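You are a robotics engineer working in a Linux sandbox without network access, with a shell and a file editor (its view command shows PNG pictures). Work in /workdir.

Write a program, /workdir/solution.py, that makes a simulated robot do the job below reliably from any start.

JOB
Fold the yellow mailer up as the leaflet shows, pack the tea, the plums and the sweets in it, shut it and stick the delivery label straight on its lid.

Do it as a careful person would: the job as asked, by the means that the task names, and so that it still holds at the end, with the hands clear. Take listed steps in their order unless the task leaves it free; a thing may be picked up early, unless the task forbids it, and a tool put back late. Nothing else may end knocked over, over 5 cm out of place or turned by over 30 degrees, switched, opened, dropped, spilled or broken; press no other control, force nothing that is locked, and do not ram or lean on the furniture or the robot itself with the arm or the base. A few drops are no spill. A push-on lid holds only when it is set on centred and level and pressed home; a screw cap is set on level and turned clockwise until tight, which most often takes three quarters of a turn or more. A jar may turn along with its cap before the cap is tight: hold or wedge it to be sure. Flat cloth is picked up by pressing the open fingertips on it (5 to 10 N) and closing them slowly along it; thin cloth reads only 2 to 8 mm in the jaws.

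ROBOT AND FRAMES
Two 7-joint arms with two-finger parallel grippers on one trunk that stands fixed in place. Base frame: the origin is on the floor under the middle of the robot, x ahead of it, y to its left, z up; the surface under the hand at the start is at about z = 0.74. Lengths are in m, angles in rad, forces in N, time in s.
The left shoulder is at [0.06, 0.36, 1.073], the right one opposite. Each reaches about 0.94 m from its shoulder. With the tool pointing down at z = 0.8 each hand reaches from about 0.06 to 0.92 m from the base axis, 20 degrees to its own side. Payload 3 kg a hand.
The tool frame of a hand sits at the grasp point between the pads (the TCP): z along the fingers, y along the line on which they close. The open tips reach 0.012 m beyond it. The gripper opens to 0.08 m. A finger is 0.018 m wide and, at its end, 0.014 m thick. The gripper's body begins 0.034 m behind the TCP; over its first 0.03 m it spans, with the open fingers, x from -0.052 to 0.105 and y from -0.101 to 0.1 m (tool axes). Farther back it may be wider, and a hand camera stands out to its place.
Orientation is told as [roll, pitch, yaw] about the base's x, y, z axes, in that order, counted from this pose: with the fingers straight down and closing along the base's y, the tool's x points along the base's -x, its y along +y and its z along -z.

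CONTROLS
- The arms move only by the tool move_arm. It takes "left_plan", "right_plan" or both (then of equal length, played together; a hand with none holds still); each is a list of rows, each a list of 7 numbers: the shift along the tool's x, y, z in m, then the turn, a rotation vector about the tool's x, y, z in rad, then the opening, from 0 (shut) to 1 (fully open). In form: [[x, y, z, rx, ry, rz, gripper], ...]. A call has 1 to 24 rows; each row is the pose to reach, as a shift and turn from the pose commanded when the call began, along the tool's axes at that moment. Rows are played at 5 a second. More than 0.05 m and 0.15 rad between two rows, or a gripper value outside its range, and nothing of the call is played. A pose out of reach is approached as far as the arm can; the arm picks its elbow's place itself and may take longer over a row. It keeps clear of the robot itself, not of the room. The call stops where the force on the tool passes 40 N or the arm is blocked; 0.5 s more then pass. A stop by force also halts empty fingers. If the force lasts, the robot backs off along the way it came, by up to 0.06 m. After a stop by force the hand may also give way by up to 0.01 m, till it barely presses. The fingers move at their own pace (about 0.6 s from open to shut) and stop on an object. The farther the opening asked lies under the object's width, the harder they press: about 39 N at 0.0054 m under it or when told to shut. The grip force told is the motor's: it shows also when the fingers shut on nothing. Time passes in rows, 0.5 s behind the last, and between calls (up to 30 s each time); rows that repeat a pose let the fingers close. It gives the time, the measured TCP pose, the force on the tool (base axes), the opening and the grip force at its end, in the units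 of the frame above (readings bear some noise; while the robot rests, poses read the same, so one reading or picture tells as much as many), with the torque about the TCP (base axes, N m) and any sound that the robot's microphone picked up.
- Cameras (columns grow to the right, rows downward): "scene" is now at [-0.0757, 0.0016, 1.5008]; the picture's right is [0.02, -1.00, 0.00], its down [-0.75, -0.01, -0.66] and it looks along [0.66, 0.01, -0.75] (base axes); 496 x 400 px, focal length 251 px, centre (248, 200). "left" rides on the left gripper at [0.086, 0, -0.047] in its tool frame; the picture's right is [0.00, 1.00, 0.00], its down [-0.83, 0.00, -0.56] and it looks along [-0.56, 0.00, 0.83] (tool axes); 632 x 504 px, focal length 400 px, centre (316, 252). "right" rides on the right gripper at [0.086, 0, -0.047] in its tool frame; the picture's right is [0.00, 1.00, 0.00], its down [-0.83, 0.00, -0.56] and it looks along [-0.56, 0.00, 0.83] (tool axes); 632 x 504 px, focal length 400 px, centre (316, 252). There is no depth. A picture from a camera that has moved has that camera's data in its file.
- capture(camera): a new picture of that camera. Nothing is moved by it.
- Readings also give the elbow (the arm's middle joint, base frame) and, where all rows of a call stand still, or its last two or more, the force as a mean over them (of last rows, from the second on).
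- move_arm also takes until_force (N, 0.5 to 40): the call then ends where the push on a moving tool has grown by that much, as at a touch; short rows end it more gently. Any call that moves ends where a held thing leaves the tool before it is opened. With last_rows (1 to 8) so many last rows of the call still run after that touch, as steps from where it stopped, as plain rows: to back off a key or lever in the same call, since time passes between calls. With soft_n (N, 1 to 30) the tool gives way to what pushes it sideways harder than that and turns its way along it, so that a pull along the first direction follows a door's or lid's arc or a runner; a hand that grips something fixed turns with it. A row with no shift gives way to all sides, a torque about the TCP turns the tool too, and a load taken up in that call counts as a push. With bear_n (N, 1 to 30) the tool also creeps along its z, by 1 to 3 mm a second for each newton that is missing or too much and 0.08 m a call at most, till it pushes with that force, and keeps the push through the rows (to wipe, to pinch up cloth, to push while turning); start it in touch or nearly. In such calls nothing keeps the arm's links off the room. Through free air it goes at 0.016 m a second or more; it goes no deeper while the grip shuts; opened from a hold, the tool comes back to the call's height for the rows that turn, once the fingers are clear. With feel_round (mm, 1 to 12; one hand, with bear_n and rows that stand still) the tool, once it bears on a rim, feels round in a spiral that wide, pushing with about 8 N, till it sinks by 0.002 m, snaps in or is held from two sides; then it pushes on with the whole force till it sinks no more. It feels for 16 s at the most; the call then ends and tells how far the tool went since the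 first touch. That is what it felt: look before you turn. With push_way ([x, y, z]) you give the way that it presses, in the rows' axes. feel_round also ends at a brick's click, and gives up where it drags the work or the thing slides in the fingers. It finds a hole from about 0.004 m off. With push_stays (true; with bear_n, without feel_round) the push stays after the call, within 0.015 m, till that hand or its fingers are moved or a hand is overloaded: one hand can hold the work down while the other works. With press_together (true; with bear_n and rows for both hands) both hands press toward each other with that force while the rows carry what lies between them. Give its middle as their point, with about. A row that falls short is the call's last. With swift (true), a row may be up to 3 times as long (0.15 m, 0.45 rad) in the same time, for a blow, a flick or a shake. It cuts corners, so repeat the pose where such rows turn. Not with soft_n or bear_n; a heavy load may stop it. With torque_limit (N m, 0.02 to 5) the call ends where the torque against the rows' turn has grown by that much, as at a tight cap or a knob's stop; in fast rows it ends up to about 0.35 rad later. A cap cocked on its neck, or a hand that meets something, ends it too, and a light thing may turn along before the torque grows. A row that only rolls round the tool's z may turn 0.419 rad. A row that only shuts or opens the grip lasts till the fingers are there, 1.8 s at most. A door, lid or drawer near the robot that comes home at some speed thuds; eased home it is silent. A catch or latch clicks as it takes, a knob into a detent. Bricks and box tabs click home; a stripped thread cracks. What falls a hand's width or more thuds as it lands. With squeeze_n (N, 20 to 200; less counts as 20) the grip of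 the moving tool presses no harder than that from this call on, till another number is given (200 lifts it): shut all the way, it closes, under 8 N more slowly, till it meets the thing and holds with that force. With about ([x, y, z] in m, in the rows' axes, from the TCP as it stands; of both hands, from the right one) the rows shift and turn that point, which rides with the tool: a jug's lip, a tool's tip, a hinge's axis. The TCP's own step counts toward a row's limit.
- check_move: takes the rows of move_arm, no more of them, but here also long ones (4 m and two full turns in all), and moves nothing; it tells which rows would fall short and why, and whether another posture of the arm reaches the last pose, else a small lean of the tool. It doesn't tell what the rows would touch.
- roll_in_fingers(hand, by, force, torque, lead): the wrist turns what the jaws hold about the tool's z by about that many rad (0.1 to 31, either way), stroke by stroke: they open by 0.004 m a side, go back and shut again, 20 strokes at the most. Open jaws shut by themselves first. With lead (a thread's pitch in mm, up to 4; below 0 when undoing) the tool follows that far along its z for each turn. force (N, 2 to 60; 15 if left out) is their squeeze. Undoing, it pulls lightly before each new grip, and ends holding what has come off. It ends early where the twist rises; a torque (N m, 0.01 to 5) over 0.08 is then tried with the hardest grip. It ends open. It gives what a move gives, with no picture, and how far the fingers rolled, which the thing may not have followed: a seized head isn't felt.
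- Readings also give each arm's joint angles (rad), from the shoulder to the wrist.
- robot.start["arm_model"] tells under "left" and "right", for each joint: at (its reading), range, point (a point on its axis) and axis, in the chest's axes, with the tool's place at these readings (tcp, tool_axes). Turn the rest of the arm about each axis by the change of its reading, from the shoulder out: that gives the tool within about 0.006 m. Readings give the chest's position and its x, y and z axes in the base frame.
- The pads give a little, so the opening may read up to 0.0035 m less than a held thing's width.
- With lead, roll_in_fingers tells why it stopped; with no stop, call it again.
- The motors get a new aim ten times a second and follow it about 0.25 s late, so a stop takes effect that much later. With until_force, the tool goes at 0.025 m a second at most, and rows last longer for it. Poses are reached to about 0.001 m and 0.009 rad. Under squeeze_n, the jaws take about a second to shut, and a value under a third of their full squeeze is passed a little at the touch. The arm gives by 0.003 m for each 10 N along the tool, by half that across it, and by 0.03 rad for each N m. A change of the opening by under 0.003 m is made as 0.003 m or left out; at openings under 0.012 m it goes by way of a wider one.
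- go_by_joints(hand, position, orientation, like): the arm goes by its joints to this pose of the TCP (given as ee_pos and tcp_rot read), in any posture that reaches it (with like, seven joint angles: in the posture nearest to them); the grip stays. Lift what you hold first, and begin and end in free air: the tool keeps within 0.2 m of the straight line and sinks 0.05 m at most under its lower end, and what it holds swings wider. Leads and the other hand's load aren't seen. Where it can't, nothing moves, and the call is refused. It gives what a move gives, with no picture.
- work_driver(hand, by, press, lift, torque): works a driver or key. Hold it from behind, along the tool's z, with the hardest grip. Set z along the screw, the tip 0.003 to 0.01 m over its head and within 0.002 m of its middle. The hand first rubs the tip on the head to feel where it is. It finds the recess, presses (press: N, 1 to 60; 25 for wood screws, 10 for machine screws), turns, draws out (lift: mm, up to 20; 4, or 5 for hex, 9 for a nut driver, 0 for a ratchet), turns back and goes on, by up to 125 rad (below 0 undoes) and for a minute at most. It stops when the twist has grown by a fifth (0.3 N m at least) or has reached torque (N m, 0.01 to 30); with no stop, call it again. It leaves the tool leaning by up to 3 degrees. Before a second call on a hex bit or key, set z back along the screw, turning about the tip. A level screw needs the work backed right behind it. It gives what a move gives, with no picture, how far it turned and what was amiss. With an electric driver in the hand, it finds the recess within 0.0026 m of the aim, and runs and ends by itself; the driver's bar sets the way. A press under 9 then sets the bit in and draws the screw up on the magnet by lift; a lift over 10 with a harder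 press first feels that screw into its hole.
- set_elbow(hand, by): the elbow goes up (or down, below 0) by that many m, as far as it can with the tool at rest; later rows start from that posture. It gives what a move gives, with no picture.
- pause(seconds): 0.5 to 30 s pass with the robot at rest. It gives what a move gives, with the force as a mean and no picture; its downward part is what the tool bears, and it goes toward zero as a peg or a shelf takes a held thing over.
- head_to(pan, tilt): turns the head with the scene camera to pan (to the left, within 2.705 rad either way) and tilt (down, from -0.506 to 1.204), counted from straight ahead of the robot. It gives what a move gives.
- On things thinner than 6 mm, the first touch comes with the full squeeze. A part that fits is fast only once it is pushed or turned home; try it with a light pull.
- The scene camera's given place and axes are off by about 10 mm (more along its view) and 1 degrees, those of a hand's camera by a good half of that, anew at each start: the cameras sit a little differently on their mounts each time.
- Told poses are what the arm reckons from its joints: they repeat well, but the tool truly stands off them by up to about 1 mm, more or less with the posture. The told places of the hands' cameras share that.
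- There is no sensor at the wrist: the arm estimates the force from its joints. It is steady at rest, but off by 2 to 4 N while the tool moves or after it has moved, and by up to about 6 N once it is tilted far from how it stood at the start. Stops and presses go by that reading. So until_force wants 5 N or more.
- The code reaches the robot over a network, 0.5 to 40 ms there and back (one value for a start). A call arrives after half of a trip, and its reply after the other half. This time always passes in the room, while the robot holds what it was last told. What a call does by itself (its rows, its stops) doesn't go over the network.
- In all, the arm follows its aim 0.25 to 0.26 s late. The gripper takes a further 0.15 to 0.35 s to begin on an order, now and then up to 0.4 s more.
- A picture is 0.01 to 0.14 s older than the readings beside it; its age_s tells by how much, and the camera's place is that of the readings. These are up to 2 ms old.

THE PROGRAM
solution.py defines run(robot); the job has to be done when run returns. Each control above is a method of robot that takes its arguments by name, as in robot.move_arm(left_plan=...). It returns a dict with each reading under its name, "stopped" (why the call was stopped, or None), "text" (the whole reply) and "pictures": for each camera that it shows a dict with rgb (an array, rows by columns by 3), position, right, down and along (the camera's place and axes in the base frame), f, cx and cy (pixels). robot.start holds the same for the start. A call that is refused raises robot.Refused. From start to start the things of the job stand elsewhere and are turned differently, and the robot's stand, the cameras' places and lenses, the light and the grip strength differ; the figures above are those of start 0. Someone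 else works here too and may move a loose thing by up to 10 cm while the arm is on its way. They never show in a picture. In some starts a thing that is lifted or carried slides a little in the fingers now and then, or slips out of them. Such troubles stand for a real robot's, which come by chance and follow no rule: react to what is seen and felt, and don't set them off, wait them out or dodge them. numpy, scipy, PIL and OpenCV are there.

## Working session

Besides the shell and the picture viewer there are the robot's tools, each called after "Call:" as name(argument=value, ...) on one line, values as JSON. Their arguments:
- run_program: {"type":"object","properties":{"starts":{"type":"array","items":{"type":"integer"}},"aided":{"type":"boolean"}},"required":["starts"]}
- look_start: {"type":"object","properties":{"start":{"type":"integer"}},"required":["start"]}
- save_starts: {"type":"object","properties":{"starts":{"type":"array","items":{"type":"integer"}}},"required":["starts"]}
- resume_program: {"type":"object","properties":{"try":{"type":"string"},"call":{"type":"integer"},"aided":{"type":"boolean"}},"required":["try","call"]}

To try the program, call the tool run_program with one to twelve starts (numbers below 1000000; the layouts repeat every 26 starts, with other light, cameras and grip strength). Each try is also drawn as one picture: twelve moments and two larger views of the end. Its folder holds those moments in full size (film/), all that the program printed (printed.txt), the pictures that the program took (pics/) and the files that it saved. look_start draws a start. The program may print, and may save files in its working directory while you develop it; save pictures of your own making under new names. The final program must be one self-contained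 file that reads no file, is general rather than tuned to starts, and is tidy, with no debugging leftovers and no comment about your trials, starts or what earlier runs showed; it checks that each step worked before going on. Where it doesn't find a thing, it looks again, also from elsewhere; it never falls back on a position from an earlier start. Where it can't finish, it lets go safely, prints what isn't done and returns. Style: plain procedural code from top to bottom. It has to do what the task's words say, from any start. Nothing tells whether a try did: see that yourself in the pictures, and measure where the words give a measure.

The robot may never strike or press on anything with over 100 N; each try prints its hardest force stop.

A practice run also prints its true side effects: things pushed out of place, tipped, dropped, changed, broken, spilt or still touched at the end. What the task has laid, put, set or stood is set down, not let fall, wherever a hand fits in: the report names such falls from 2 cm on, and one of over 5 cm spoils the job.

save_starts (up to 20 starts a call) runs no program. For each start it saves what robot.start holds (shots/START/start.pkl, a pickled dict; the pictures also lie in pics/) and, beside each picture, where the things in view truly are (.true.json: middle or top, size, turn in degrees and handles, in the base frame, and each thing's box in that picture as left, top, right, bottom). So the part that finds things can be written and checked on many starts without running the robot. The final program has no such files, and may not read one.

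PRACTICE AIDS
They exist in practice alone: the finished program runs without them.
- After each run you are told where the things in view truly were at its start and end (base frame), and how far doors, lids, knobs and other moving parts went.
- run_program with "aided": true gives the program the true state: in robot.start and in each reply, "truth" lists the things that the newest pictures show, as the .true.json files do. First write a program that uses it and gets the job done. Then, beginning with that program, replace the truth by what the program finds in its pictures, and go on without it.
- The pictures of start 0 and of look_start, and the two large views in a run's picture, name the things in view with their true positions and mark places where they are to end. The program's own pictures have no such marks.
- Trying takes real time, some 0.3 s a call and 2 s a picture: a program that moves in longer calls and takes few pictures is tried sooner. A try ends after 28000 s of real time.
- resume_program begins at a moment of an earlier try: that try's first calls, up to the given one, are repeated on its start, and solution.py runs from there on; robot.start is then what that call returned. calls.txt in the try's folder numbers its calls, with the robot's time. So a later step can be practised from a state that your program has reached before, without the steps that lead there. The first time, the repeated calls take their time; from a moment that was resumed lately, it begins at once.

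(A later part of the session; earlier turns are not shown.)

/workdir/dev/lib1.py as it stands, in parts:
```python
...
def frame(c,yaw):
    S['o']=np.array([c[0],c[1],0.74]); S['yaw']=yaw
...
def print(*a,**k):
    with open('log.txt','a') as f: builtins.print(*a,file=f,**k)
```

```bash
mkdir -p /workdir/dev/src; cd /workdir/dev/src
cat > a_core.py <<'E'
"""Folds the yellow mailer, packs the three cartons in it, shuts it and labels it."""
import re

import cv2
import numpy as np
from scipy.optimize import least_squares
from scipy.spatial.transform import Rotation

DEG = np.pi / 180
TABLE = 0.74            # nominal height of the table top
TIP = 0.012             # the finger tips lie this far beyond the TCP
FULL = 0.08             # widest opening
UP = np.array([0.0, 0.0, 1.0])
TOOL_DOWN = np.diag([-1.0, 1.0, -1.0])
HAND = {1: 'right', -1: 'left'}     # a side is +1 (right) or -1 (left)

world = {}              # the robot, its last reading, the hands' aims and what is known of the scene


class Failed(Exception):
    """A step did not work."""


# ---------------------------------------------------------------- geometry

def vec(*values):
    return np.array(values, float)


def unit(v):
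    return np.asarray(v, float) / np.linalg.norm(v)


def turned(rotvec):
    return Rotation.from_rotvec(rotvec).as_matrix()


def turn_of(matrix):
    return Rotation.from_matrix(matrix).as_rotvec()


def about_z(angle):
    return turned([0, 0, angle])


def way(degrees):
    return vec(np.cos(degrees * DEG), np.sin(degrees * DEG))


def wrap(angle, period=2 * np.pi):
    return (angle + period / 2) % period - period / 2


def tool_axes(camera, lean=(0, 0)):
    """Axes of a hand that points down with its camera toward the bearing `camera`,
    its wrist then leant by `lean` degrees toward x and y."""
    x = vec(*way(camera), 0)
    upright = np.array([x, np.cross(-UP, x), -UP]).T
    return turned(vec(-lean[1], lean[0], 0) * DEG) @ upright


def in_base(point):
    """Base coordinates of a point of the mailer's frame."""
    x, y, yaw = world['mailer']
    return vec(x, y, world['table']) + about_z(yaw) @ np.asarray(point, float)


def in_mailer(point):
    x, y, yaw = world['mailer']
    return about_z(-yaw) @ (np.asarray(point, float) - vec(x, y, world['table']))


def pose_at(side, point, axes, width, spot=(0, 0, TIP)):
    """The pose that puts `spot` of the tool on `point` of the mailer's frame.
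    All is given as for the right hand and is mirrored for the left."""
    mirror = vec(side, 1, 1)
    position = (np.asarray(point, float) - axes @ np.asarray(spot, float)) * mirror
    axes = axes * mirror[:, None] * vec(1, side, 1)
    return in_base(position), about_z(world['mailer'][2]) @ axes, width


def spot_now(side, spot=(0, 0, TIP)):
    """Where `spot` of the tool stands in the mailer's frame, mirrored as in pose_at."""
    position, axes, _ = measured(side)
    return in_mailer(position + axes @ (vec(*spot) * vec(1, side, 1))) * vec(side, 1, 1)


def shifted(pose, shift=(0, 0, 0), width=None):
    return pose[0] + np.asarray(shift, float), pose[1], pose[2] if width is None else width


# ---------------------------------------------------------------- motion

def reading(side, name):
    return world['reading'][HAND[side] + '_' + name]


def measured(side):
    axes = Rotation.from_euler('xyz', reading(side, 'tcp_rot')).as_matrix() @ TOOL_DOWN
    return np.array(reading(side, 'ee_pos')), axes, reading(side, 'opening')


def aim(side):
    return world['aim'][side]


def resync(side):
    """Takes the measured pose as the commanded one; true in free air and after a stop."""
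    world['aim'][side] = measured(side)[:2] + (aim(side)[2],)


def split(start, path, step, turn, ease):
    """Cuts a path of poses into rows; with `ease` the last rows grow shorter."""
    rows = []
    for index, end in enumerate(path):
        shift, rotvec = end[0] - start[0], turn_of(end[1] @ start[1].T)
        count = max(np.linalg.norm(shift) / step, np.linalg.norm(rotvec) / turn)
        parts = list(np.arange(1, max(1, np.ceil(count - 1e-6)) + 1))
        if ease and index == len(path) - 1 and np.linalg.norm(shift) / len(parts) > 0.012:
            parts[-1:] = [parts[-1] - 0.45, parts[-1] - 0.13, parts[-1]]
        for part in np.array(parts) / parts[-1]:
            rows.append((start[0] + shift * part, turned(rotvec * part) @ start[1], end[2]))
        start = end
    return rows


def plan_rows(start, rows):
    return [[float(v) for v in (*(start[1].T @ (position - start[0])), *turn_of(start[1].T @ axes),
                                np.clip(width / FULL, 0, 1))] for position, axes, width in rows]


def note_reply(reply):
    world['reading'] = reply
    world['heard'] += str(reply.get('heard') or '')


def move_both(paths, step=0.045, turn=0.14, ease=True, **options):
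    """Moves the hands along their paths. Returns why they stopped, or None."""
    rows = {side: split(aim(side), path, step, turn, ease) for side, path in paths.items()}
    count = max(len(r) for r in rows.values())
    rows = {side: r + r[-1:] * (count - len(r)) for side, r in rows.items()}
    done = 0
    while done < count:
        batch = {side: r[done:done + 24] for side, r in rows.items()}
        plans = {HAND[side] + '_plan': plan_rows(aim(side), r) for side, r in batch.items()}
        note_reply(world['robot'].move_arm(**plans, **options))
        stop = world['reading']['stopped']
        for side, r in batch.items():
            world['aim'][side] = r[-1]
        if stop:
            for side in paths:
                resync(side)
            row = re.search(r'row (\d+)', stop)
            if 'left the tool' not in stop or not row:
                return stop
            done += int(row.group(1))
            rest = {side: r[min(done, count - 1):] for side, r in rows.items()}
            return move_both(rest, step * 1.2, turn, False, **options)
        for side in paths:
            if np.linalg.norm(measured(side)[0] - aim(side)[0]) > 0.025:
                resync(side)
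                return 'the %s hand fell short' % HAND[side]
        done += 24
    return None


def move(side, *path, **options):
    """Moves one hand along a path on which nothing should stop it."""
    stop = move_both({side: path}, **options)
    if stop:
        raise Failed(stop)


def feel(side, pose, force=6, step=0.0008):
    """Creeps toward a pose and tells whether the hand met something."""
    return move_both({side: [pose]}, step=step, ease=False, until_force=force) is not None


def set_width(side, width, **options):
    move(side, shifted(aim(side), width=width), **options)


def wait(seconds):
    note_reply(world['robot'].pause(seconds=seconds))


def bear_down(side, force, rows=8):
    """Presses straight down and keeps the push while the other hand works."""
    push = [float(v) for v in aim(side)[1].T @ -UP]
    stop = move_both({side: [aim(side)] * rows}, bear_n=force, push_way=push, push_stays=True)
    resync(side)
    if stop:
        raise Failed(stop)


def lift_off(side, height=0.03):
    """Takes a pressing hand up into free air."""
    resync(side)
    move_both({side: [shifted(aim(side), UP * 0.012), shifted(aim(side), UP * height)]}, step=0.012)
    resync(side)


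E
cat > b_model.py <<'E'
# ---------------------------------------------------------------- the mailer
# Its frame: origin under the middle of the base, x along the length to the right, y toward the lid.
# A panel is (parent, a point on its crease, the way it extends, outline on the flat blank).

HALF_CARD = 0.0015


def strip(half_width, y0, y1):
    return [(-half_width, y0), (half_width, y0), (half_width, y1), (-half_width, y1)]


def both_halves(points):
    return points + [(-x, y) for x, y in points[::-1]]


def mailer_panels():
    corner = [(0.0605 + 0.022 * np.cos(a), 0.263 + 0.022 * np.sin(a)) for a in np.linspace(0, np.pi / 2, 5)]
    ear = [(0.095, 0.061), (0.144, 0.061), (0.1475, 0.065), (0.1475, 0.1005), (0.1235, 0.1145), (0.095, 0.1165)]
    wing = [(0.0875, 0.121), (0.0985, 0.123), (0.1095, 0.130), (0.1215, 0.143), (0.139, 0.169),
            (0.139, 0.206), (0.0875, 0.224)]
    inner = [(0.166, 0.055), (0.2245, 0.052), (0.2245, 0.042), (0.2275, 0.040), (0.2275, 0.021), (0.2245, 0.019)]
    panels = {
        'base': (None, (0, 0), (0, 0), strip(0.098, -0.058, 0.058)),
        'front': ('base', (0, -0.058), (0, -1),
                  both_halves([(0.095, -0.058), (0.095, -0.119), (0.010, -0.119), (0.006, -0.110)])),
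        'back': ('base', (0, 0.058), (0, 1), strip(0.095, 0.058, 0.118)),
        'lid': ('back', (0, 0.118), (0, 1), strip(0.0875, 0.118, 0.230)),
        'tuck': ('lid', (0, 0.230), (0, 1), both_halves([(0.0825, 0.230)] + corner)),
    }
    for side in HAND:
        for name, parent, crease, outline in [
                ('front ear', 'front', 0.095, [(x, -y) for x, y in ear]),
                ('back ear', 'back', 0.095, ear),
                ('wing', 'lid', 0.0875, wing),
                ('outer', 'base', 0.098, [(0.098, -0.059), (0.159, -0.059), (0.159, 0.059), (0.098, 0.059)]),
                ('top', ('outer', side), 0.159, [(0.159, -0.057), (0.166, -0.055), (0.166, 0.055), (0.159, 0.057)]),
                ('inner', ('top', side), 0.166, inner + [(x, -y) for x, y in inner[::-1]])]:
            panels[name, side] = (parent, (side * crease, 0), (side, 0), [(side * x, y) for x, y in outline])
    return panels


PANELS = mailer_panels()


def panel_places(angles):
    """For each panel the turn and shift that take it from the flat blank to its folded place."""
    places = {'base': (np.eye(3), np.zeros(3))}
    for name, (parent, crease, outward, _) in PANELS.items():
        if parent:
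            fold = turned(vec(outward[1], -outward[0], 0) * angles.get(name, 0) * DEG)
            hinge = vec(*crease, HALF_CARD)
            axes, shift = places[parent]
            places[name] = axes @ fold, shift + axes @ (hinge - fold @ hinge)
    return places


E
cat > c_fold.py <<'E'
# ---------------------------------------------------------------- folding
# Poses are written for the right hand on the right half and mirrored by `side`.

def rest_pose(side):
    return pose_at(side, (0.24, -0.04, 0.16), tool_axes(-90), 0.05)


def press_card(side, point, axes, width=FULL):
    """Pins the card to the table with both finger tips."""
    x, y = point
    move(side, pose_at(side, (x, y, 0.10), axes, width), pose_at(side, (x, y, 0.025), axes, width))
    resync(side)
    move(side, pose_at(side, (x, y, 0.010), axes, width), step=0.006)
    bear_down(side, 25)


def press_flap(side):
    press_card(side, (0.18, 0), tool_axes(0, (18, 0)))


def pinch_front_wall(side, angle):
    """Holds the mailer by its front wall, which then stands at `angle`."""
    axes = turned(vec(90 - angle, 0, 0) * DEG) @ tool_axes(0, (15, 0))
    grip = vec(0.06, -0.058, HALF_CARD) + 0.036 * vec(0, -way(angle)[0], way(angle)[1])
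    move(side, pose_at(side, grip - axes[:, 2] * 0.08, axes, 0.06), pose_at(side, grip - axes[:, 2] * 0.035, axes, 0.06))
    resync(side)
    move(side, pose_at(side, grip, axes, 0.06), step=0.01)
    set_width(side, 0, squeeze_n=60)


def let_go(side, width=0.04, height=0.06):
    set_width(side, width)
    move(side, shifted(aim(side), -aim(side)[1][:, 2] * height), step=0.02)
    resync(side)


def prise_up(side, hinge, outward, reach, axes, spot, angle, squeeze):
    """Raises a flat panel by its cut edge: a finger pad presses on the edge and carries it round the crease."""
    hinge, outward = vec(*hinge, 0), vec(*outward, 0)

    def at(distance, height):
        return pose_at(side, hinge + outward * distance + UP * height, axes, FULL, spot)

    move(side, at(reach + 0.009, 0.09), at(reach + 0.009, 0.02))
    resync(side)
    move(side, at(reach + 0.009, 0.004), step=0.006)
    if not feel(side, at(reach + 0.009, -0.006)):
        raise Failed('the table was not felt')
    floor = spot_now(side, spot)[2] + 0.0008
    move(side, at(reach + 0.009, floor))
    if not feel(side, at(reach - 0.010, floor), force=5, step=0.001):
        raise Failed('the edge of the card was not felt')
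    radius = (spot_now(side, spot) - hinge) @ outward - squeeze
    log('prise', round(floor, 4), round(radius + squeeze - reach, 4))
    rise = np.concatenate([[0, 0, 0.002, 0.004, 0.006], np.arange(0.009, radius * angle * DEG, 0.005)]) / radius
    move(side, *[at(radius * np.cos(a) + 0.002 * np.sin(a), floor * np.cos(a) + radius * np.sin(a)) for a in rise], ease=False)
    note('prised', side)
    back = np.linspace(rise[-1], 0.3 * rise[-1], 6)
    move(side, *[at((radius + gap) * np.cos(a) + 0.002 * np.sin(a), radius * np.sin(a)) for a, gap in zip(back, np.linspace(0.002, 0.025, 6))])
    resync(side)


def prise_front_wall():
    press_card(-1, (0.02, 0.04), tool_axes(-90, (0, 30)))
    prise_up(1, (0.05, -0.058), (0, -1), 0.061, tool_axes(0, (0, -3)), (0, FULL / 2, TIP), 65, 0.0035)
    move(1, shifted(aim(1), UP * 0.09))
    note('front prised', 1)


def prise_back_wall():
    lift_off(-1)
    press_card(-1, (0.0, 0.01), tool_axes(-90))
    move(1, pose_at(1, (0.2, -0.06, 0.11), tool_axes(0, (15, 0)), FULL), pose_at(1, (0.2, 0.17, 0.11), tool_axes(0, (15, 0)), FULL))
    prise_up(1, (0.114, 0.058), (0, 1), 0.161, tool_axes(0, (10, 3)), (0.009, -FULL / 2, TIP), 45, 0.002)
    move(1, shifted(aim(1), about_z(world['mailer'][2]) @ vec(0.07, 0, 0.03)))
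    note('back prised', 1)


def wall_push(angle, radius, grab):
    """Place of a pad's tip that pushes a wall up to `angle`, as distance outward from the crease and height.
    The wall's edge sits `grab` above the tip."""
    if angle <= 90:
        return radius * way(angle) + vec(HALF_CARD, 0) * way(angle)[1] + vec(0, HALF_CARD - grab)
    return (radius - grab) * way(angle) + HALF_CARD * way(angle - 90) + vec(0, HALF_CARD)


def overfold_front_wall(start):
    axes, width = tool_axes(0), 0.05

    def at(angle, gap=0.0):
        out, height = wall_push(angle, 0.059, 0.010)
        return pose_at(1, (0.035, -0.058 - out - gap, height), axes, width, (0, width / 2, TIP))

    move(1, pose_at(1, (0.2, -0.1, 0.11), axes, width), shifted(at(start, 0.015), UP * 0.07), at(start, 0.015))
    resync(1)
    move(1, at(start, 0.004), *[at(a) for a in np.linspace(start, 138, 20)], step=0.006)
    note('front over', 1)
    wait(6)
    move(1, *[at(a) for a in np.linspace(130, 70, 7)], at(60, 0.015), shifted(at(60, 0.015), UP * 0.07), step=0.02)
    note('front rest', 1)


def overfold_back_wall(start):
    width = 0.06

    def at(angle, gap=0.0):
        out, height = wall_push(angle, 0.159, 0.014)
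        axes = tool_axes(0, (np.interp(angle, [20, 60], [20, 33]), 0))
        return pose_at(1, (0.113, 0.058 + out + gap, height), axes, width, (0.009, -width / 2, TIP))

    out = about_z(world['mailer'][2]) @ vec(0.07, 0, 0)
    move(1, pose_at(1, (0.2, -0.06, 0.12), tool_axes(0, (15, 0)), width), shifted(at(start, 0.02), out + UP * 0.03), at(start, 0.02))
    resync(1)
    move(1, at(start, 0.004), *[at(a) for a in np.linspace(start, 134, 34)], step=0.01)
    note('back over', 1)
    wait(6)
    move(1, *[at(a) for a in np.linspace(128, 60, 9)], at(52, 0.02), shifted(at(52, 0.02), out), step=0.03)
    note('back rest', 1)


def ear_place(end, wall, ear, radius, height):
    """Point on an ear's outer face at `height` along the wall, and that face's outward normal; end is -1 at the front."""
    up = vec(0, end * way(wall)[0], way(wall)[1])
    inward = vec(0, -end * way(wall)[1], way(wall)[0])
    along = vec(way(ear)[0], 0, 0) + inward * way(ear)[1]
    normal = vec(way(ear)[1], 0, 0) - inward * way(ear)[0]
    return vec(0.095, end * 0.058, HALF_CARD) + up * height + along * radius + normal * HALF_CARD, normal


def ear_stroke(side, end, rest):
    """Poses that sweep an ear round to its wall, with the fold angles they bring about."""
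    stroke = []
    for ear in [-25] + list(range(0, 171, 10)):
        wall = np.interp(ear, [-25, 20, 90, 150, 170], [rest, rest + 12, rest, rest - 10, rest - 12])
        point, normal = ear_place(end, wall, ear, 0.036, 0.038)
        point[2] = 0.030
        if end > 0:
            width = np.interp(ear, [0, 60], [0.06, 0])
            axes = tool_axes(np.interp(ear, [0, 70], [0, -90]), np.interp(ear, [0, 70], [25, 6]) * way(np.interp(ear, [0, 70], [0, -90])))
        else:
            width, axes = 0, tool_axes(-90)
        facing = axes.T @ -unit(normal * vec(1, 1, 0))
        pusher = np.interp(width, [0, 0.02], [0, 1])
        middle = -(width / 2 + 0.007) * pusher
        half = 0.014 - 0.007 * pusher
        spot = (0.009 * np.clip(3 * facing[0], -1, 1), middle + half * np.clip(3 * facing[1], -1, 1), TIP)
        stroke.append((pose_at(side, point, axes, width, spot), wall, ear))
    return stroke


def fold_ear(side, end, rest):
    path = [pose for pose, _, _ in ear_stroke(side, end, rest)]
    out = about_z(world['mailer'][2]) @ vec(side * 0.06, 0, 0)
    move(side, shifted(path[0], out + UP * 0.06), shifted(path[0], out * (end > 0) + UP * 0.02), path[0])
    resync(side)
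    move(side, *path[:10], step=0.01)
    note('ear half', side)
    move(side, *path[10:], step=0.01)
    note('ear over', side)
    wait(5)
    move(side, *path[-2:7:-1], shifted(path[8], out / 3 + UP * 0.02), shifted(path[8], out + UP * 0.07), step=0.02)
    note('ear rest', side)


E
cat > z_dev.py <<'E'
# ---------------------------------------------------------------- dev harness
import builtins, os
np.set_printoptions(precision=4, suppress=True, linewidth=200)
SHORT = {'front wall': 'front', 'back wall': 'back', 'lid': 'lid', 'tuck flap': 'tuck'}
for _s, _h in HAND.items():
    for _a, _b in [('front ear', 'front ear'), ('back ear', 'back ear'), ('lid wing', 'wing'), ('outer wall', 'outer'), ('wall top', 'top'), ('inner wall', 'inner')]:
        SHORT[_h + ' ' + _a] = (_b, _s)
TRUE = {}
def log(*a):
    with open('log.txt', 'a') as f: builtins.print(*a, file=f)
def nm(k): return k if isinstance(k, str) else 'LR'[k[1] > 0] + ''.join(w[0] if ' ' in k[0] else w[:3] for w in k[0].split())
def take_truth(r):
    out = []
    for t in r.get('truth', []):
        n = t['name'].replace('yellow mailer ', '')
        TRUE[SHORT.get(n, n)] = t
        if 'now' in t and abs(t['now']) > 1.5: out.append(f"{nm(SHORT.get(n, n))}={t['now']:.0f}")
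        if n == 'yellow mailer': out.insert(0, f"M{t['centre']}y{t['yaw']:.0f}t{t['tilt']}")
    return ' '.join(out)
def note(tag, side=None, cam=None):
    r = world['reading']
    fs = ' '.join(f"{HAND[s][0]}F{np.round(about_z(-world['mailer'][2]) @ reading(s, 'force')).astype(int).tolist()}w{reading(s, 'opening') * 1000:.0f}" for s in (-1, 1))
    pic = world['robot'].capture(camera=cam or 'scene')
    log(f"t{r['t']:.0f} c{CALLS[0]} {tag}: {take_truth(pic)} | {fs} {world['heard']}"); world['heard'] = ''
def true_frame():
    take_truth(world['robot'].capture(camera='scene'))
    t = TRUE['yellow mailer']; world['mailer'] = vec(t['centre'][0], t['centre'][1], t['yaw'] * DEG)
CALLS = [0]
class Counting:
    def __init__(self, robot): self.r = robot; self.start = robot.start; self.Refused = robot.Refused
    def __getattr__(self, n):
        f = getattr(self.r, n)
        def g(**k):
            CALLS[0] += 1; r = f(**k)
            if r.get('stopped') and 'until_force' not in k: log('   STOP', CALLS[0], r['stopped'][:150])
            return r
        return g
def dev_init(robot, call=0):
    CALLS[0] = call
    world.update(robot=Counting(robot), reading=robot.start, heard='', table=TABLE, aim={})
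    for s in HAND:
        p, R, w = measured(s); world['aim'][s] = (p, R, w if w > 0.011 else 0)
    take_truth(robot.start)
E
cd /workdir; cat > dev/clear.py <<'E'
# offline clearance: exec the sources, sample hand + card surfaces
import numpy as np
from scipy.spatial import cKDTree
import cv2
G={}
for f in ['a_core','b_model','c_fold','z_dev']: exec(open(f'/workdir/dev/src/{f}.py').read(),G)
globals().update({k:v for k,v in G.items() if not k.startswith('__')})
world.update(mailer=vec(0,0,0),table=0.0)
def boxpts(x,y,z,d=0.004):
    ax=[np.linspace(a,b,max(2,int(abs(b-a)/d)+2)) for a,b in (x,y,z)]
    g=np.stack(np.meshgrid(*ax,indexing='ij'),-1); m=np.zeros(g.shape[:3],bool); m[[0,-1]]=m[:,[0,-1]]=m[:,:,[0,-1]]=True
    return g[m]
def cyl(r,z0,z1,d=0.005):
    a=np.arange(0,2*np.pi,d/r); return np.array([(r*np.cos(t),r*np.sin(t),z) for t in a for z in np.arange(z0,z1,d)])
body=boxpts((-0.03,0.03),(-0.102,0.102),(-0.11,-0.034)); body[:,0]*=np.interp(body[:,2],[-0.075,-0.034],[1,0.75])
cube=boxpts((-0.014,0.014),(-0.014,0.014),(-0.014,0.014))@turned([0,-34*DEG,0]).T+[0.091,0,-0.054]
stalk=np.array([vec(0.085,0,-0.066)+t*vec(-0.058,0,-0.028) for t in np.linspace(0,1,15)])
FIX={'body':body,'block':boxpts((-0.052,-0.03),(-0.018,0.018),(-0.081,-0.045)),'cam':np.vstack([cube,stalk]),'wrist':cyl(0.047,-0.26,-0.11)}
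def hand_pts(pose):
    p,R,w=pose; parts=dict(FIX)
    f=boxpts((-0.009,0.009),(0,0.014),(-0.034,0.012),0.003); f[:,1]+=np.interp(f[:,2],[-0.03,-0.006],[0.012,0])+w/2
    parts['f+']=f; parts['f-']=f*[1,-1,1]
    return {k:v@R.T+p for k,v in parts.items()}
_flat={}
for n,(par,c,o,poly) in PANELS.items():
    P=np.array(poly); lo,hi=P.min(0),P.max(0)
    g=np.stack(np.meshgrid(np.arange(lo[0],hi[0],0.003),np.arange(lo[1],hi[1],0.003)),-1).reshape(-1,2)
    g=[q for q in g if cv2.pointPolygonTest((P*1000).astype(np.float32),tuple(map(float,q*1000)),False)>=0]
    e=[a+(b-a)*t for a,b in zip(P,np.roll(P,-1,0)) for t in np.linspace(0,1,int(np.linalg.norm(b-a)/0.002)+2)]
    q=np.array(g+e); _flat[n]=np.c_[q,np.full(len(q),0.0015)]
def card_pts(A): return {n:_flat[n]@R.T+t for n,(R,t) in panel_places(A).items()}
def report(pose,A,other=None,lim=0.010,skip=()):
    H=hand_pts(pose); C=card_pts(A); out=[]
    if other is not None: C.update({'O'+k:v for k,v in hand_pts(other).items()})
    T={n:cKDTree(v) for n,v in C.items()}
    for k,v in H.items():
        if v[:,2].min()<lim and k[0]!='f': out.append(f'{k}/table {v[:,2].min()*1000:.0f}')
        for n,t in T.items():
            d=t.query(v,distance_upper_bound=lim+0.002)[0].min()-0.0015
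            if d<lim and (k[0],n) not in skip: out.append(f'{k}/{nm(n)} {d*1000:.0f}')
    return '; '.join(out)
E
python3 - <<'E'
import sys; sys.path.insert(0,'/workdir/dev')
from clear import *
for rest in (62,75):
  for end in (1,-1):
    print('rest',rest,'end',end)
    for pose,wall,ear in ear_stroke(1,end,rest)[::2]:
        A={'front':rest,'back':rest}; A['back' if end>0 else 'front']=wall; A[('back ear' if end>0 else 'front ear'),1]=max(ear,0)
        if end<0: A['back ear',1]=88
        print(ear,round(wall),np.round(pose[0],3),report(pose,A))
E
```

```text
rest 62 end 1
-25 62 [0.124 0.06  0.045] body/Rwin -1; f-/Rbe 4; f-/Rwin 4
10 71 [0.129 0.04  0.041] body/Rwin -1; f-/Rbe -1
30 72 [0.118 0.042 0.042] body/Rwin 5; block/Rwin 9; f-/Rbe -1
50 69 [0.122 0.052 0.043] block/lid 10; block/Rwin -0; f+/Rbe -1; f-/Rbe 8
70 65 [0.123 0.051 0.043] block/Rwin 1; f+/Rbe -1
90 62 [0.11  0.043 0.042] body/Rbe 10; f+/Rbe -1
110 59 [0.098 0.039 0.041] f+/Rbe -1; f-/Rbe 9
130 55 [0.087 0.046 0.041] f+/Rbe -1; f-/Rbe 4
150 52 [0.079 0.056 0.041] f+/back 10; f+/Rbe -1; f-/back 10; f-/Rbe 0
170 50 [0.069 0.066 0.041] f+/back 3; f+/Rbe -0; f-/back 3; f-/Rbe -1
rest 62 end -1
-25 62 [ 0.113 -0.099  0.042] f+/front 2; f+/Rfe 4; f-/Rfe 4
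10 71 [ 0.138 -0.075  0.042] f+/Rfe -1; f-/Rfe -1
30 72 [ 0.141 -0.063  0.042] f+/Rfe -1; f-/Rfe 6
50 69 [ 0.133 -0.056  0.042] f+/Rfe -1
70 65 [ 0.123 -0.052  0.042] f+/Rfe -1
90 62 [ 0.11  -0.044  0.042] body/Rfe 10; f+/Rfe -1
110 59 [ 0.098 -0.04   0.042] f+/Rfe -1; f-/Rfe 9
130 55 [ 0.087 -0.047  0.042] f+/Rfe -1; f-/Rfe 4
150 52 [ 0.079 -0.057  0.042] f+/front 10; f+/Rfe -1; f-/front 10; f-/Rfe 1
170 50 [ 0.069 -0.068  0.042] f+/front 3; f+/Rfe -0; f-/front 3; f-/Rfe -0
rest 75 end 1
-25 75 [0.124 0.054 0.045] body/Rwin -1
10 84 [0.128 0.032 0.042] body/Rwin -1; f-/Rbe -1
30 85 [0.117 0.033 0.043] body/front 9; body/Rwin -1; block/lid 6; block/Rwin -1; f-/Rbe -1
50 82 [0.122 0.043 0.043] body/Rwin 4; block/lid -1; block/Rwin -1; f+/Rbe -1; f-/Rbe 7
70 78 [0.123 0.041 0.043] block/Rwin -1; f+/Rbe -1
90 75 [0.11  0.032 0.042] block/lid 5; block/Rwin 2; cam/front 8; cam/Rfe 10; f+/Rbe -1
110 72 [0.098 0.027 0.041] cam/front 5; cam/Rfe 6; f+/Rbe -1
130 68 [0.087 0.035 0.041] block/lid 9; block/Rwin 9; f+/Rbe -1; f-/Rbe 7
150 65 [0.079 0.046 0.041] block/lid 4; block/Rwin 4; f+/Rbe -1; f-/Rbe 2
170 63 [0.068 0.058 0.041] block/lid -1; block/Rwin 0; f+/back 2; f+/Rbe -1; f-/back 2; f-/Rbe -1
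rest 75 end -1
-25 75 [ 0.113 -0.093  0.042] f+/front 9; f+/Rfe 9; f-/Rfe 10
10 84 [ 0.138 -0.066  0.042] f+/Rfe -1; f-/Rfe 1
30 85 [ 0.141 -0.053  0.042] f+/Rfe -1; f-/Rfe 7
50 82 [ 0.133 -0.046  0.042] f+/Rfe -1
70 78 [ 0.123 -0.042  0.042] f+/Rfe -1
90 75 [ 0.11  -0.033  0.042] f+/Rfe -1
110 72 [ 0.098 -0.029  0.042] f+/Rfe -1
130 68 [ 0.087 -0.037  0.042] f+/Rfe -1; f-/Rfe 7
150 65 [ 0.079 -0.048  0.042] f+/Rfe -0; f-/Rfe 2
170 63 [ 0.068 -0.059  0.042] f+/front 2; f+/Rfe -1; f-/front 2; f-/Rfe -0
```

```bash
cd /workdir; python3 - <<'E'
import sys,itertools; sys.path.insert(0,'/workdir/dev')
from clear import *
import clear
for k in FIX: FIX[k]=FIX[k][::2] if k in('body','wrist') else FIX[k]
def mk(wall,ear,cam,lx,ly,width,rad,h):
    point,normal=ear_place(1,wall,ear,rad,0.038); point[2]=h
    axes=tool_axes(cam,(lx,ly)); facing=axes.T@-unit(normal*vec(1,1,0))
    pusher=np.interp(width,[0,0.02],[0,1]); middle=-(width/2+0.007)*pusher; half=0.014-0.007*pusher
    spot=(0.009*np.clip(3*facing[0],-1,1),middle+half*np.clip(3*facing[1],-1,1),TIP)
    return pose_at(1,point,axes,width,spot)
for ear in (-20,10,30,50,70,90,110,140,170):
    cases=[]
    for rest in (62,75):
        wall=np.interp(ear,[-25,20,90,150,170],[rest,rest+12,rest,rest-10,rest-12])
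        C=card_pts({'front':rest,'back':wall,('back ear',1):max(ear,0)})
        cases.append((wall,cKDTree(np.vstack(list(C.values())))))
    res=[]
    for cam in ([0,-15,-30,-45] if ear<40 else [-15,-30,-45,-60,-75,-90] if ear<80 else [-60,-75,-90,-105]):
      for lx in (0,12,24,36):
        for ly in (0,-8,-16):
          for width in ((0.08,0.04) if ear<80 else (0,0.04)):
            worst=1
            for wall,T in cases:
                H=hand_pts(mk(wall,ear,cam,lx,ly,width,0.04,0.034)); P=np.vstack([H[k] for k in FIX])
                worst=min(worst,T.query(P,distance_upper_bound=0.03)[0].min()-0.0015,P[:,2].min())
            res.append((round(worst*1000),cam,lx,ly,width))
    res.sort(reverse=True); print(ear,res[:9])
E
```

```text
-20 [(7, -30, 36, -16, 0.08), (6, -15, 36, -16, 0.04), (4, -15, 36, -8, 0.08), (2, -15, 36, 0, 0.08), (2, -30, 36, -8, 0.08), (1, 0, 36, -8, 0.08), (1, 0, 36, -8, 0.04), (1, 0, 36, -16, 0.04), (1, -15, 36, -16, 0.08)]
10 [(14, 0, 36, 0, 0.08), (13, -15, 36, 0, 0.08), (13, -15, 36, -8, 0.08), (12, 0, 36, 0, 0.04), (11, -30, 36, -8, 0.08), (11, -30, 36, -16, 0.08), (9, -15, 36, -8, 0.04), (8, 0, 36, -8, 0.04), (6, 0, 36, -8, 0.08)]
30 [(19, -30, 36, -8, 0.08), (18, -45, 36, -16, 0.08), (17, -15, 36, 0, 0.08), (15, -30, 36, 0, 0.08), (13, -45, 24, -16, 0.08), (12, -15, 36, 0, 0.04), (11, 0, 36, 0, 0.08), (11, 0, 36, 0, 0.04), (9, -15, 36, -8, 0.08)]
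50 [(23, -30, 36, 0, 0.08), (19, -45, 36, -8, 0.08), (18, -45, 24, -8, 0.08), (17, -45, 36, 0, 0.08), (16, -30, 36, 0, 0.04), (15, -30, 36, -8, 0.08), (14, -15, 36, 0, 0.08), (14, -30, 24, -8, 0.04), (13, -30, 24, -8, 0.08)]
70 [(21, -30, 36, 0, 0.08), (21, -45, 36, 0, 0.08), (18, -30, 36, 0, 0.04), (18, -45, 36, -8, 0.04), (18, -45, 24, 0, 0.08), (18, -45, 24, 0, 0.04), (18, -45, 24, -8, 0.04), (17, -45, 36, 0, 0.04), (17, -60, 24, 0, 0.08)]
90 [(15, -60, 24, 0, 0.04), (15, -60, 12, 0, 0.04), (11, -60, 0, -8, 0.04), (9, -60, 0, -16, 0), (9, -75, 0, -8, 0), (8, -60, 36, 0, 0.04), (8, -60, 24, -16, 0), (8, -60, 12, -8, 0.04), (8, -60, 0, 0, 0.04)]
110 [(11, -75, 24, 0, 0.04), (11, -75, 12, 0, 0.04), (11, -75, 0, 0, 0.04), (10, -60, 12, 0, 0.04), (9, -60, 24, 0, 0.04), (9, -60, 0, -8, 0), (9, -90, 0, 0, 0.04), (9, -90, 0, 0, 0), (8, -60, 12, -8, 0)]
140 [(12, -90, 12, -8, 0.04), (12, -90, 0, -8, 0.04), (12, -90, 0, -8, 0), (11, -90, 24, -8, 0.04), (9, -60, 36, 0, 0.04), (9, -105, 36, -16, 0.04), (9, -105, 24, -8, 0.04), (9, -105, 0, -8, 0), (8, -75, 12, -8, 0.04)]
170 [(10, -90, 12, -16, 0.04), (9, -75, 0, -16, 0), (9, -90, 24, -16, 0.04), (9, -90, 0, -16, 0.04), (9, -90, 0, -16, 0), (8, -105, 24, -16, 0.04), (8, -105, 12, -16, 0.04), (7, -75, 12, -16, 0), (7, -90, 36, -16, 0.04)]
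```

```bash
cd /workdir; python3 - <<'E'
s=open('dev/src/c_fold.py').read()
a=s.index('def ear_stroke'); b=s.index('def fold_ear')
s=s[:a]+'''def ear_stroke(side, end, rest):
    """Poses that sweep an ear round to its wall, which gives way a little as it is pushed.
    At the back the hand swings round with the ear, so that its body keeps clear of the lid."""
    stroke = []
    knots = [-20, 10, 50, 70, 90, 110, 140, 170]
    for ear in [-20] + list(range(0, 171, 10)):
        wall = rest + np.interp(ear, [-20, 20, 90, 150, 170], [0, 10, 0, -10, -12])
        point, normal = ear_place(end, wall, ear, np.interp(ear, [0, 90, 150], [0.040, 0.034, 0.036]), 0.038)
        point[2] = 0.033
        camera, lean, width = -90, (0, 0), 0
        if end > 0:
            camera = np.interp(ear, knots, [-10, -10, -35, -48, -62, -75, -90, -90])
            lean = (np.interp(ear, knots, [38, 36, 34, 26, 16, 8, 0, 0]), np.interp(ear, knots, [-6, 0, 0, 0, -2, -3, -8, -13]))
            width = np.interp(ear, knots, [0.08, 0.08, 0.07, 0.05, 0.04, 0.04, 0.04, 0.04])
        axes = tool_axes(camera, lean)
        facing = np.clip(3 * axes.T @ -unit(normal * vec(1, 1, 0)), -1, 1)
        spot = (0.009 * facing[0], -width / 2 if end > 0 else 0.014 * facing[1], TIP)
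        stroke.append((pose_at(side, point, axes, width, spot), wall, ear))
    return stroke


'''+s[b:]
s+='''def flap_pose(side, x, z, lean, width, back=0.0, y=-0.008):
    """The outer finger's pad, `back` from its tip, at (x, z); the fingers close across the side wall."""
    return pose_at(side, (x, y, z), tool_axes(-90, (lean, 0)), width, (0, -width / 2, TIP - back))


def carry_pose(side, outer, width):
    """The grip on the inner wall while the outer wall stands at `outer` degrees."""
    inner = 70 + outer / 2
    x, z = (vec(0.098, HALF_CARD) + 0.061 * way(outer) + 0.007 * way((outer + inner) / 2) + 0.034 * way(inner))
    return pose_at(side, (x, -0.008, z), tool_axes(-90, (90 - inner, 0)), width)


def raise_side_wall(side):
    prise_up(side, (0.1655, -0.008), (1, 0), 0.059, tool_axes(-90, (3, 0)), (0, -FULL / 2, TIP), 72, 0.0035)
    move(side, flap_pose(side, 0.235, 0.025, 20, FULL), carry_pose(side, 0, FULL), step=0.01)
    set_width(side, 0, squeeze_n=30)
    note('flap pinched', side)
    move(side, *[carry_pose(side, a, 0) for a in range(0, 91, 5)], step=0.008)
    note('flap up', side)
    wait(3)
    move(side, *[carry_pose(side, a, 0) for a in range(80, 44, -10)], step=0.015)
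    let_go(side, 0.03, 0.05)
    note('flap rest', side)


def ear_hold_pose(side, height, width, x=0.098):
    """A hand lying nearly level, the sides of its finger tips on the top edges of both ears."""
    return pose_at(side, (x, 0, height), tool_axes(180, (78, 0)), width, (-0.009, 0, 0.003))


def draw_walls_upright(side):
    """Bears on the two ears of one side and shuts the fingers, which draws the front and back walls upright."""
    move(side, pose_at(side, (0.22, -0.03, 0.13), tool_axes(-90, (40, 0)), FULL), ear_hold_pose(side, 0.10, FULL, 0.2),
         ear_hold_pose(side, 0.075, FULL, 0.15))
    resync(side)
    move(side, ear_hold_pose(side, 0.074, FULL), step=0.015)
    note('B hover', side)
    if not feel(side, ear_hold_pose(side, 0.052, FULL), force=6, step=0.001):
        raise Failed('the ears were not felt')
    top = spot_now(side, (-0.009, 0, 0.003))[2]
    log('ear top', round(top, 4))
    note('B touch', side)
    for width in (0.07, 0.06, 0.05, 0.04, 0.032, 0.026):
        pose = ear_hold_pose(side, np.interp(width, [0.03, 0.05, 0.08], [0.058, top - 0.002, top]) - 0.005, width)
        move(side, pose, pose)
        note('B %d' % (width * 1000), side)
    bear_down(side, 22)
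    note('B hold', side)


def roll_side_wall(side):
    def corner(outer):
        x, z = vec(0.0995, HALF_CARD) + 0.063 * way(outer)
        return flap_pose(side, x, z, 40, 0.06, 0.012)

    move(side, flap_pose(side, 0.19, 0.10, 40, 0.06, 0.008), flap_pose(side, 0.165, 0.045, 40, 0.06, 0.008), step=0.03)
    resync(side)
    note('corner', side)
    move(side, *[corner(a) for a in (45, 55, 65, 75, 83, 89)], step=0.008)
    note('outer up', side)
    move(side, *[flap_pose(side, 0.1, 0.064, 40, 0.045, 0.012)] * 3, flap_pose(side, 0.1, 0.064, 20, 0.04, 0.012),
         flap_pose(side, 0.1, 0.064, 0, 0.04, 0.014), step=0.005, turn=0.07)
    note('t0', side)
    move(side, flap_pose(side, 0.1, 0.039, 0, 0.034), flap_pose(side, 0.1, 0.030, 0, 0.025), step=0.004)
    note('z30', side)
    move(side, flap_pose(side, 0.102, 0.026, 0, 0.018), flap_pose(side, 0.105, 0.024, 0, 0.018),
         flap_pose(side, 0.105, 0.018, 0, 0.018), step=0.0015)
    note('palm', side)
    move(side, flap_pose(side, 0.114, 0.018, 0, 0.018), step=0.001)
    note('out', side)
    move(side, flap_pose(side, 0.114, 0.007, 0, 0.018), step=0.001)
    note('down', side)
    move(side, flap_pose(side, 0.104, 0.02, 0, 0.018), flap_pose(side, 0.104, 0.03, 0, 0.024), flap_pose(side, 0.107, 0.09, 0, 0.024), step=0.01)
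    note('rolled', side)


'''
open('dev/src/c_fold.py','w').write(s)
E
python3 - <<'E'
import sys; sys.path.insert(0,'/workdir/dev')
from clear import *
hold=pose_at(-1,(0.18,0,0.003),tool_axes(0,(18,0)),FULL)
print('holder',report(hold,{'front':128,'back':128}))
for rest in (62,75):
    print('rest',rest)
    for pose,wall,ear in ear_stroke(1,1,rest)[::2]:
        A={'front':rest,'back':wall,('back ear',1):max(ear,0)}
        print(ear,round(wall),np.round(pose[0],3),report(pose,A,hold))
print('B')
for wall,h,w in ((62,0.074,0.08),(75,0.074,0.08),(70,0.065,0.08),(80,0.062,0.05),(91,0.058,0.03)):
    A={'front':wall,'back':wall,('back ear',-1):85,('front ear',-1):85}
    print(wall,report(ear_hold_pose(-1,h,w),A,flap_pose(1,0.1,0.064,40,0.045,0.012)))
print('roll')
A={'front':91,'back':91}
for p in (flap_pose(1,0.1,0.064,40,0.045,0.012),flap_pose(1,0.1,0.039,0,0.034),flap_pose(1,0.105,0.018,0,0.018)): print(report(p,A,ear_hold_pose(-1,0.058,0.03),lim=0.02))
print('carry')
axes = turned(vec(90 - 75, 0, 0) * DEG) @ tool_axes(0, (15, 0)); grip = vec(0.06, -0.058, HALF_CARD) + 0.036 * vec(0, -way(75)[0], way(75)[1])
H=pose_at(-1,grip,axes,0.003); print(report(H,{'front':75,'back':75},lim=0.02))
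for a in (0,40,70,90): print(a,report(carry_pose(1,a,0.003),{'front':75,'back':75},H,lim=0.02))
print('prise')
H=pose_at(-1,(0.02,0.04,0.003),tool_axes(-90,(0,30)),FULL); print(report(H,{'front':65},lim=0.02))
for a in (0,30,65): print(a,report(pose_at(1,(0.05,-0.058-0.06*way(a)[0],0.001+0.06*way(a)[1]),tool_axes(0,(0,-3)),FULL,(0,FULL/2,TIP)),{'front':a},H,lim=0.025))
H=pose_at(-1,(0.0,0.01,0.003),tool_axes(-90),FULL); print(report(H,{'front':32,'back':45},lim=0.02))
for a in (0,20,45): print(a,report(pose_at(1,(0.114,0.058+0.16*way(a)[0],0.001+0.16*way(a)[1]),tool_axes(0,(10,3)),FULL,(0.009,-FULL/2,TIP)),{'back':a},H,lim=0.02))
print('overfold back')
for a in (18,40,60,90,110,130):
    out,h=wall_push(a,0.159,0.014); axes = tool_axes(0, (np.interp(a, [20, 60], [20, 33]), 0))
    print(a,report(pose_at(1, (0.113, 0.058 + out, h), axes, 0.06, (0.009, -0.03, TIP)),{'back':a,'front':70},hold,lim=0.015))
E
```

```text
holder f+/Ltop 5; f+/Linn -1; f-/Ltop 5; f-/Linn -1
rest 62
-20 62 [0.126 0.05  0.048] body/Rwin 5; f-/Rbe 5
10 70 [0.135 0.027 0.047] f-/Rbe -1
30 71 [0.125 0.019 0.05 ] f-/Rbe 2
50 68 [0.113 0.016 0.052] f-/Rbe 2
70 65 [0.102 0.021 0.049] f-/Rbe 3
90 62 [0.087 0.028 0.048] f-/Rbe 1
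110 59 [0.069 0.035 0.047] f-/Rbe -1
130 55 [0.055 0.045 0.045] f-/Rbe -1
150 52 [0.045 0.055 0.043] f-/Rbe -0
170 50 [0.04  0.065 0.043] f+/back 5; f-/back 5; f-/Rbe -1
rest 75
-20 75 [0.126 0.043 0.048] body/Rwin 6; f-/Rbe 9
10 82 [0.135 0.018 0.047] f-/Rbe 0
30 84 [0.125 0.01  0.05 ] f-/Rbe 1
50 81 [0.113 0.006 0.052] f-/Rbe 1
70 78 [0.102 0.011 0.049] f-/Rbe 1
90 75 [0.087 0.017 0.048] f-/Rbe 0
110 72 [0.069 0.024 0.047] block/lid 10; f-/Rbe -1
130 68 [0.055 0.034 0.045] f-/Rbe -1
150 65 [0.045 0.046 0.043] f-/Rbe -1
170 63 [0.04  0.057 0.043] block/lid 7; f+/back 4; f-/back 4; f-/Rbe -1
B
62 body/Lwin 2; f+/Lfe 8; f-/Lbe 8
75 body/Lwin -0; f+/Lfe 9; f-/Lbe 9
70 body/Lwin -0; f+/Lfe -1; f-/Lbe -1
80 body/Lwin -1; f+/Lfe -1; f-/Lbe -1
91 body/Lwin 0; f+/Lfe -1; f-/Lbe -1
roll
block/lid 14; block/Rwin 10
block/lid 10; block/Rwin 10; wrist/lid 15; wrist/tuck 14; wrist/Rwin 15
block/back 17; block/lid 11; block/Rbe 18; block/Rwin 11; wrist/lid 15; wrist/tuck 16; wrist/Rwin 15; f+/base 15; f+/Rout 18; f-/base 16; f-/Rout 15
carry
body/front 12; body/Lfe 15; cam/Lfe 20; f+/front 0; f+/Lfe 19; f-/front 0; f-/Lfe 19
0 
40 
70 
90 body/Obody -1
prise
f+/base -1; f+/back 6; f-/base -1; f-/back 6
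0 body/Obody 21; body/Ocam 25; f+/front -0; f-/base 2; f-/front 19
30 body/Obody 22; body/Ocam 25; f+/front -0
65 body/Obody 7; body/Owrist 19; block/Ocam 7; f+/front 0
f+/base 1; f-/base 0
0 f+/back 8; f+/lid 10; f+/Rbe 8; f+/Rwin 2; f-/lid 7; f-/tuck 12; f-/Rwin -0
20 f-/lid 7; f-/tuck 12; f-/Rwin -0
45 body/tuck 13; f-/lid 7; f-/tuck 13; f-/Rwin -0
overfold back
18 f+/lid 12; f+/Rwin 4; f-/lid 9; f-/Rwin -1
40 f-/lid 9; f-/Rwin -1
60 f-/lid 9; f-/Rwin -0
90 f-/lid 9; f-/Rwin 0
110 f-/lid 10; f-/Rwin 1
130 f-/lid 12; f-/Rwin 1
```

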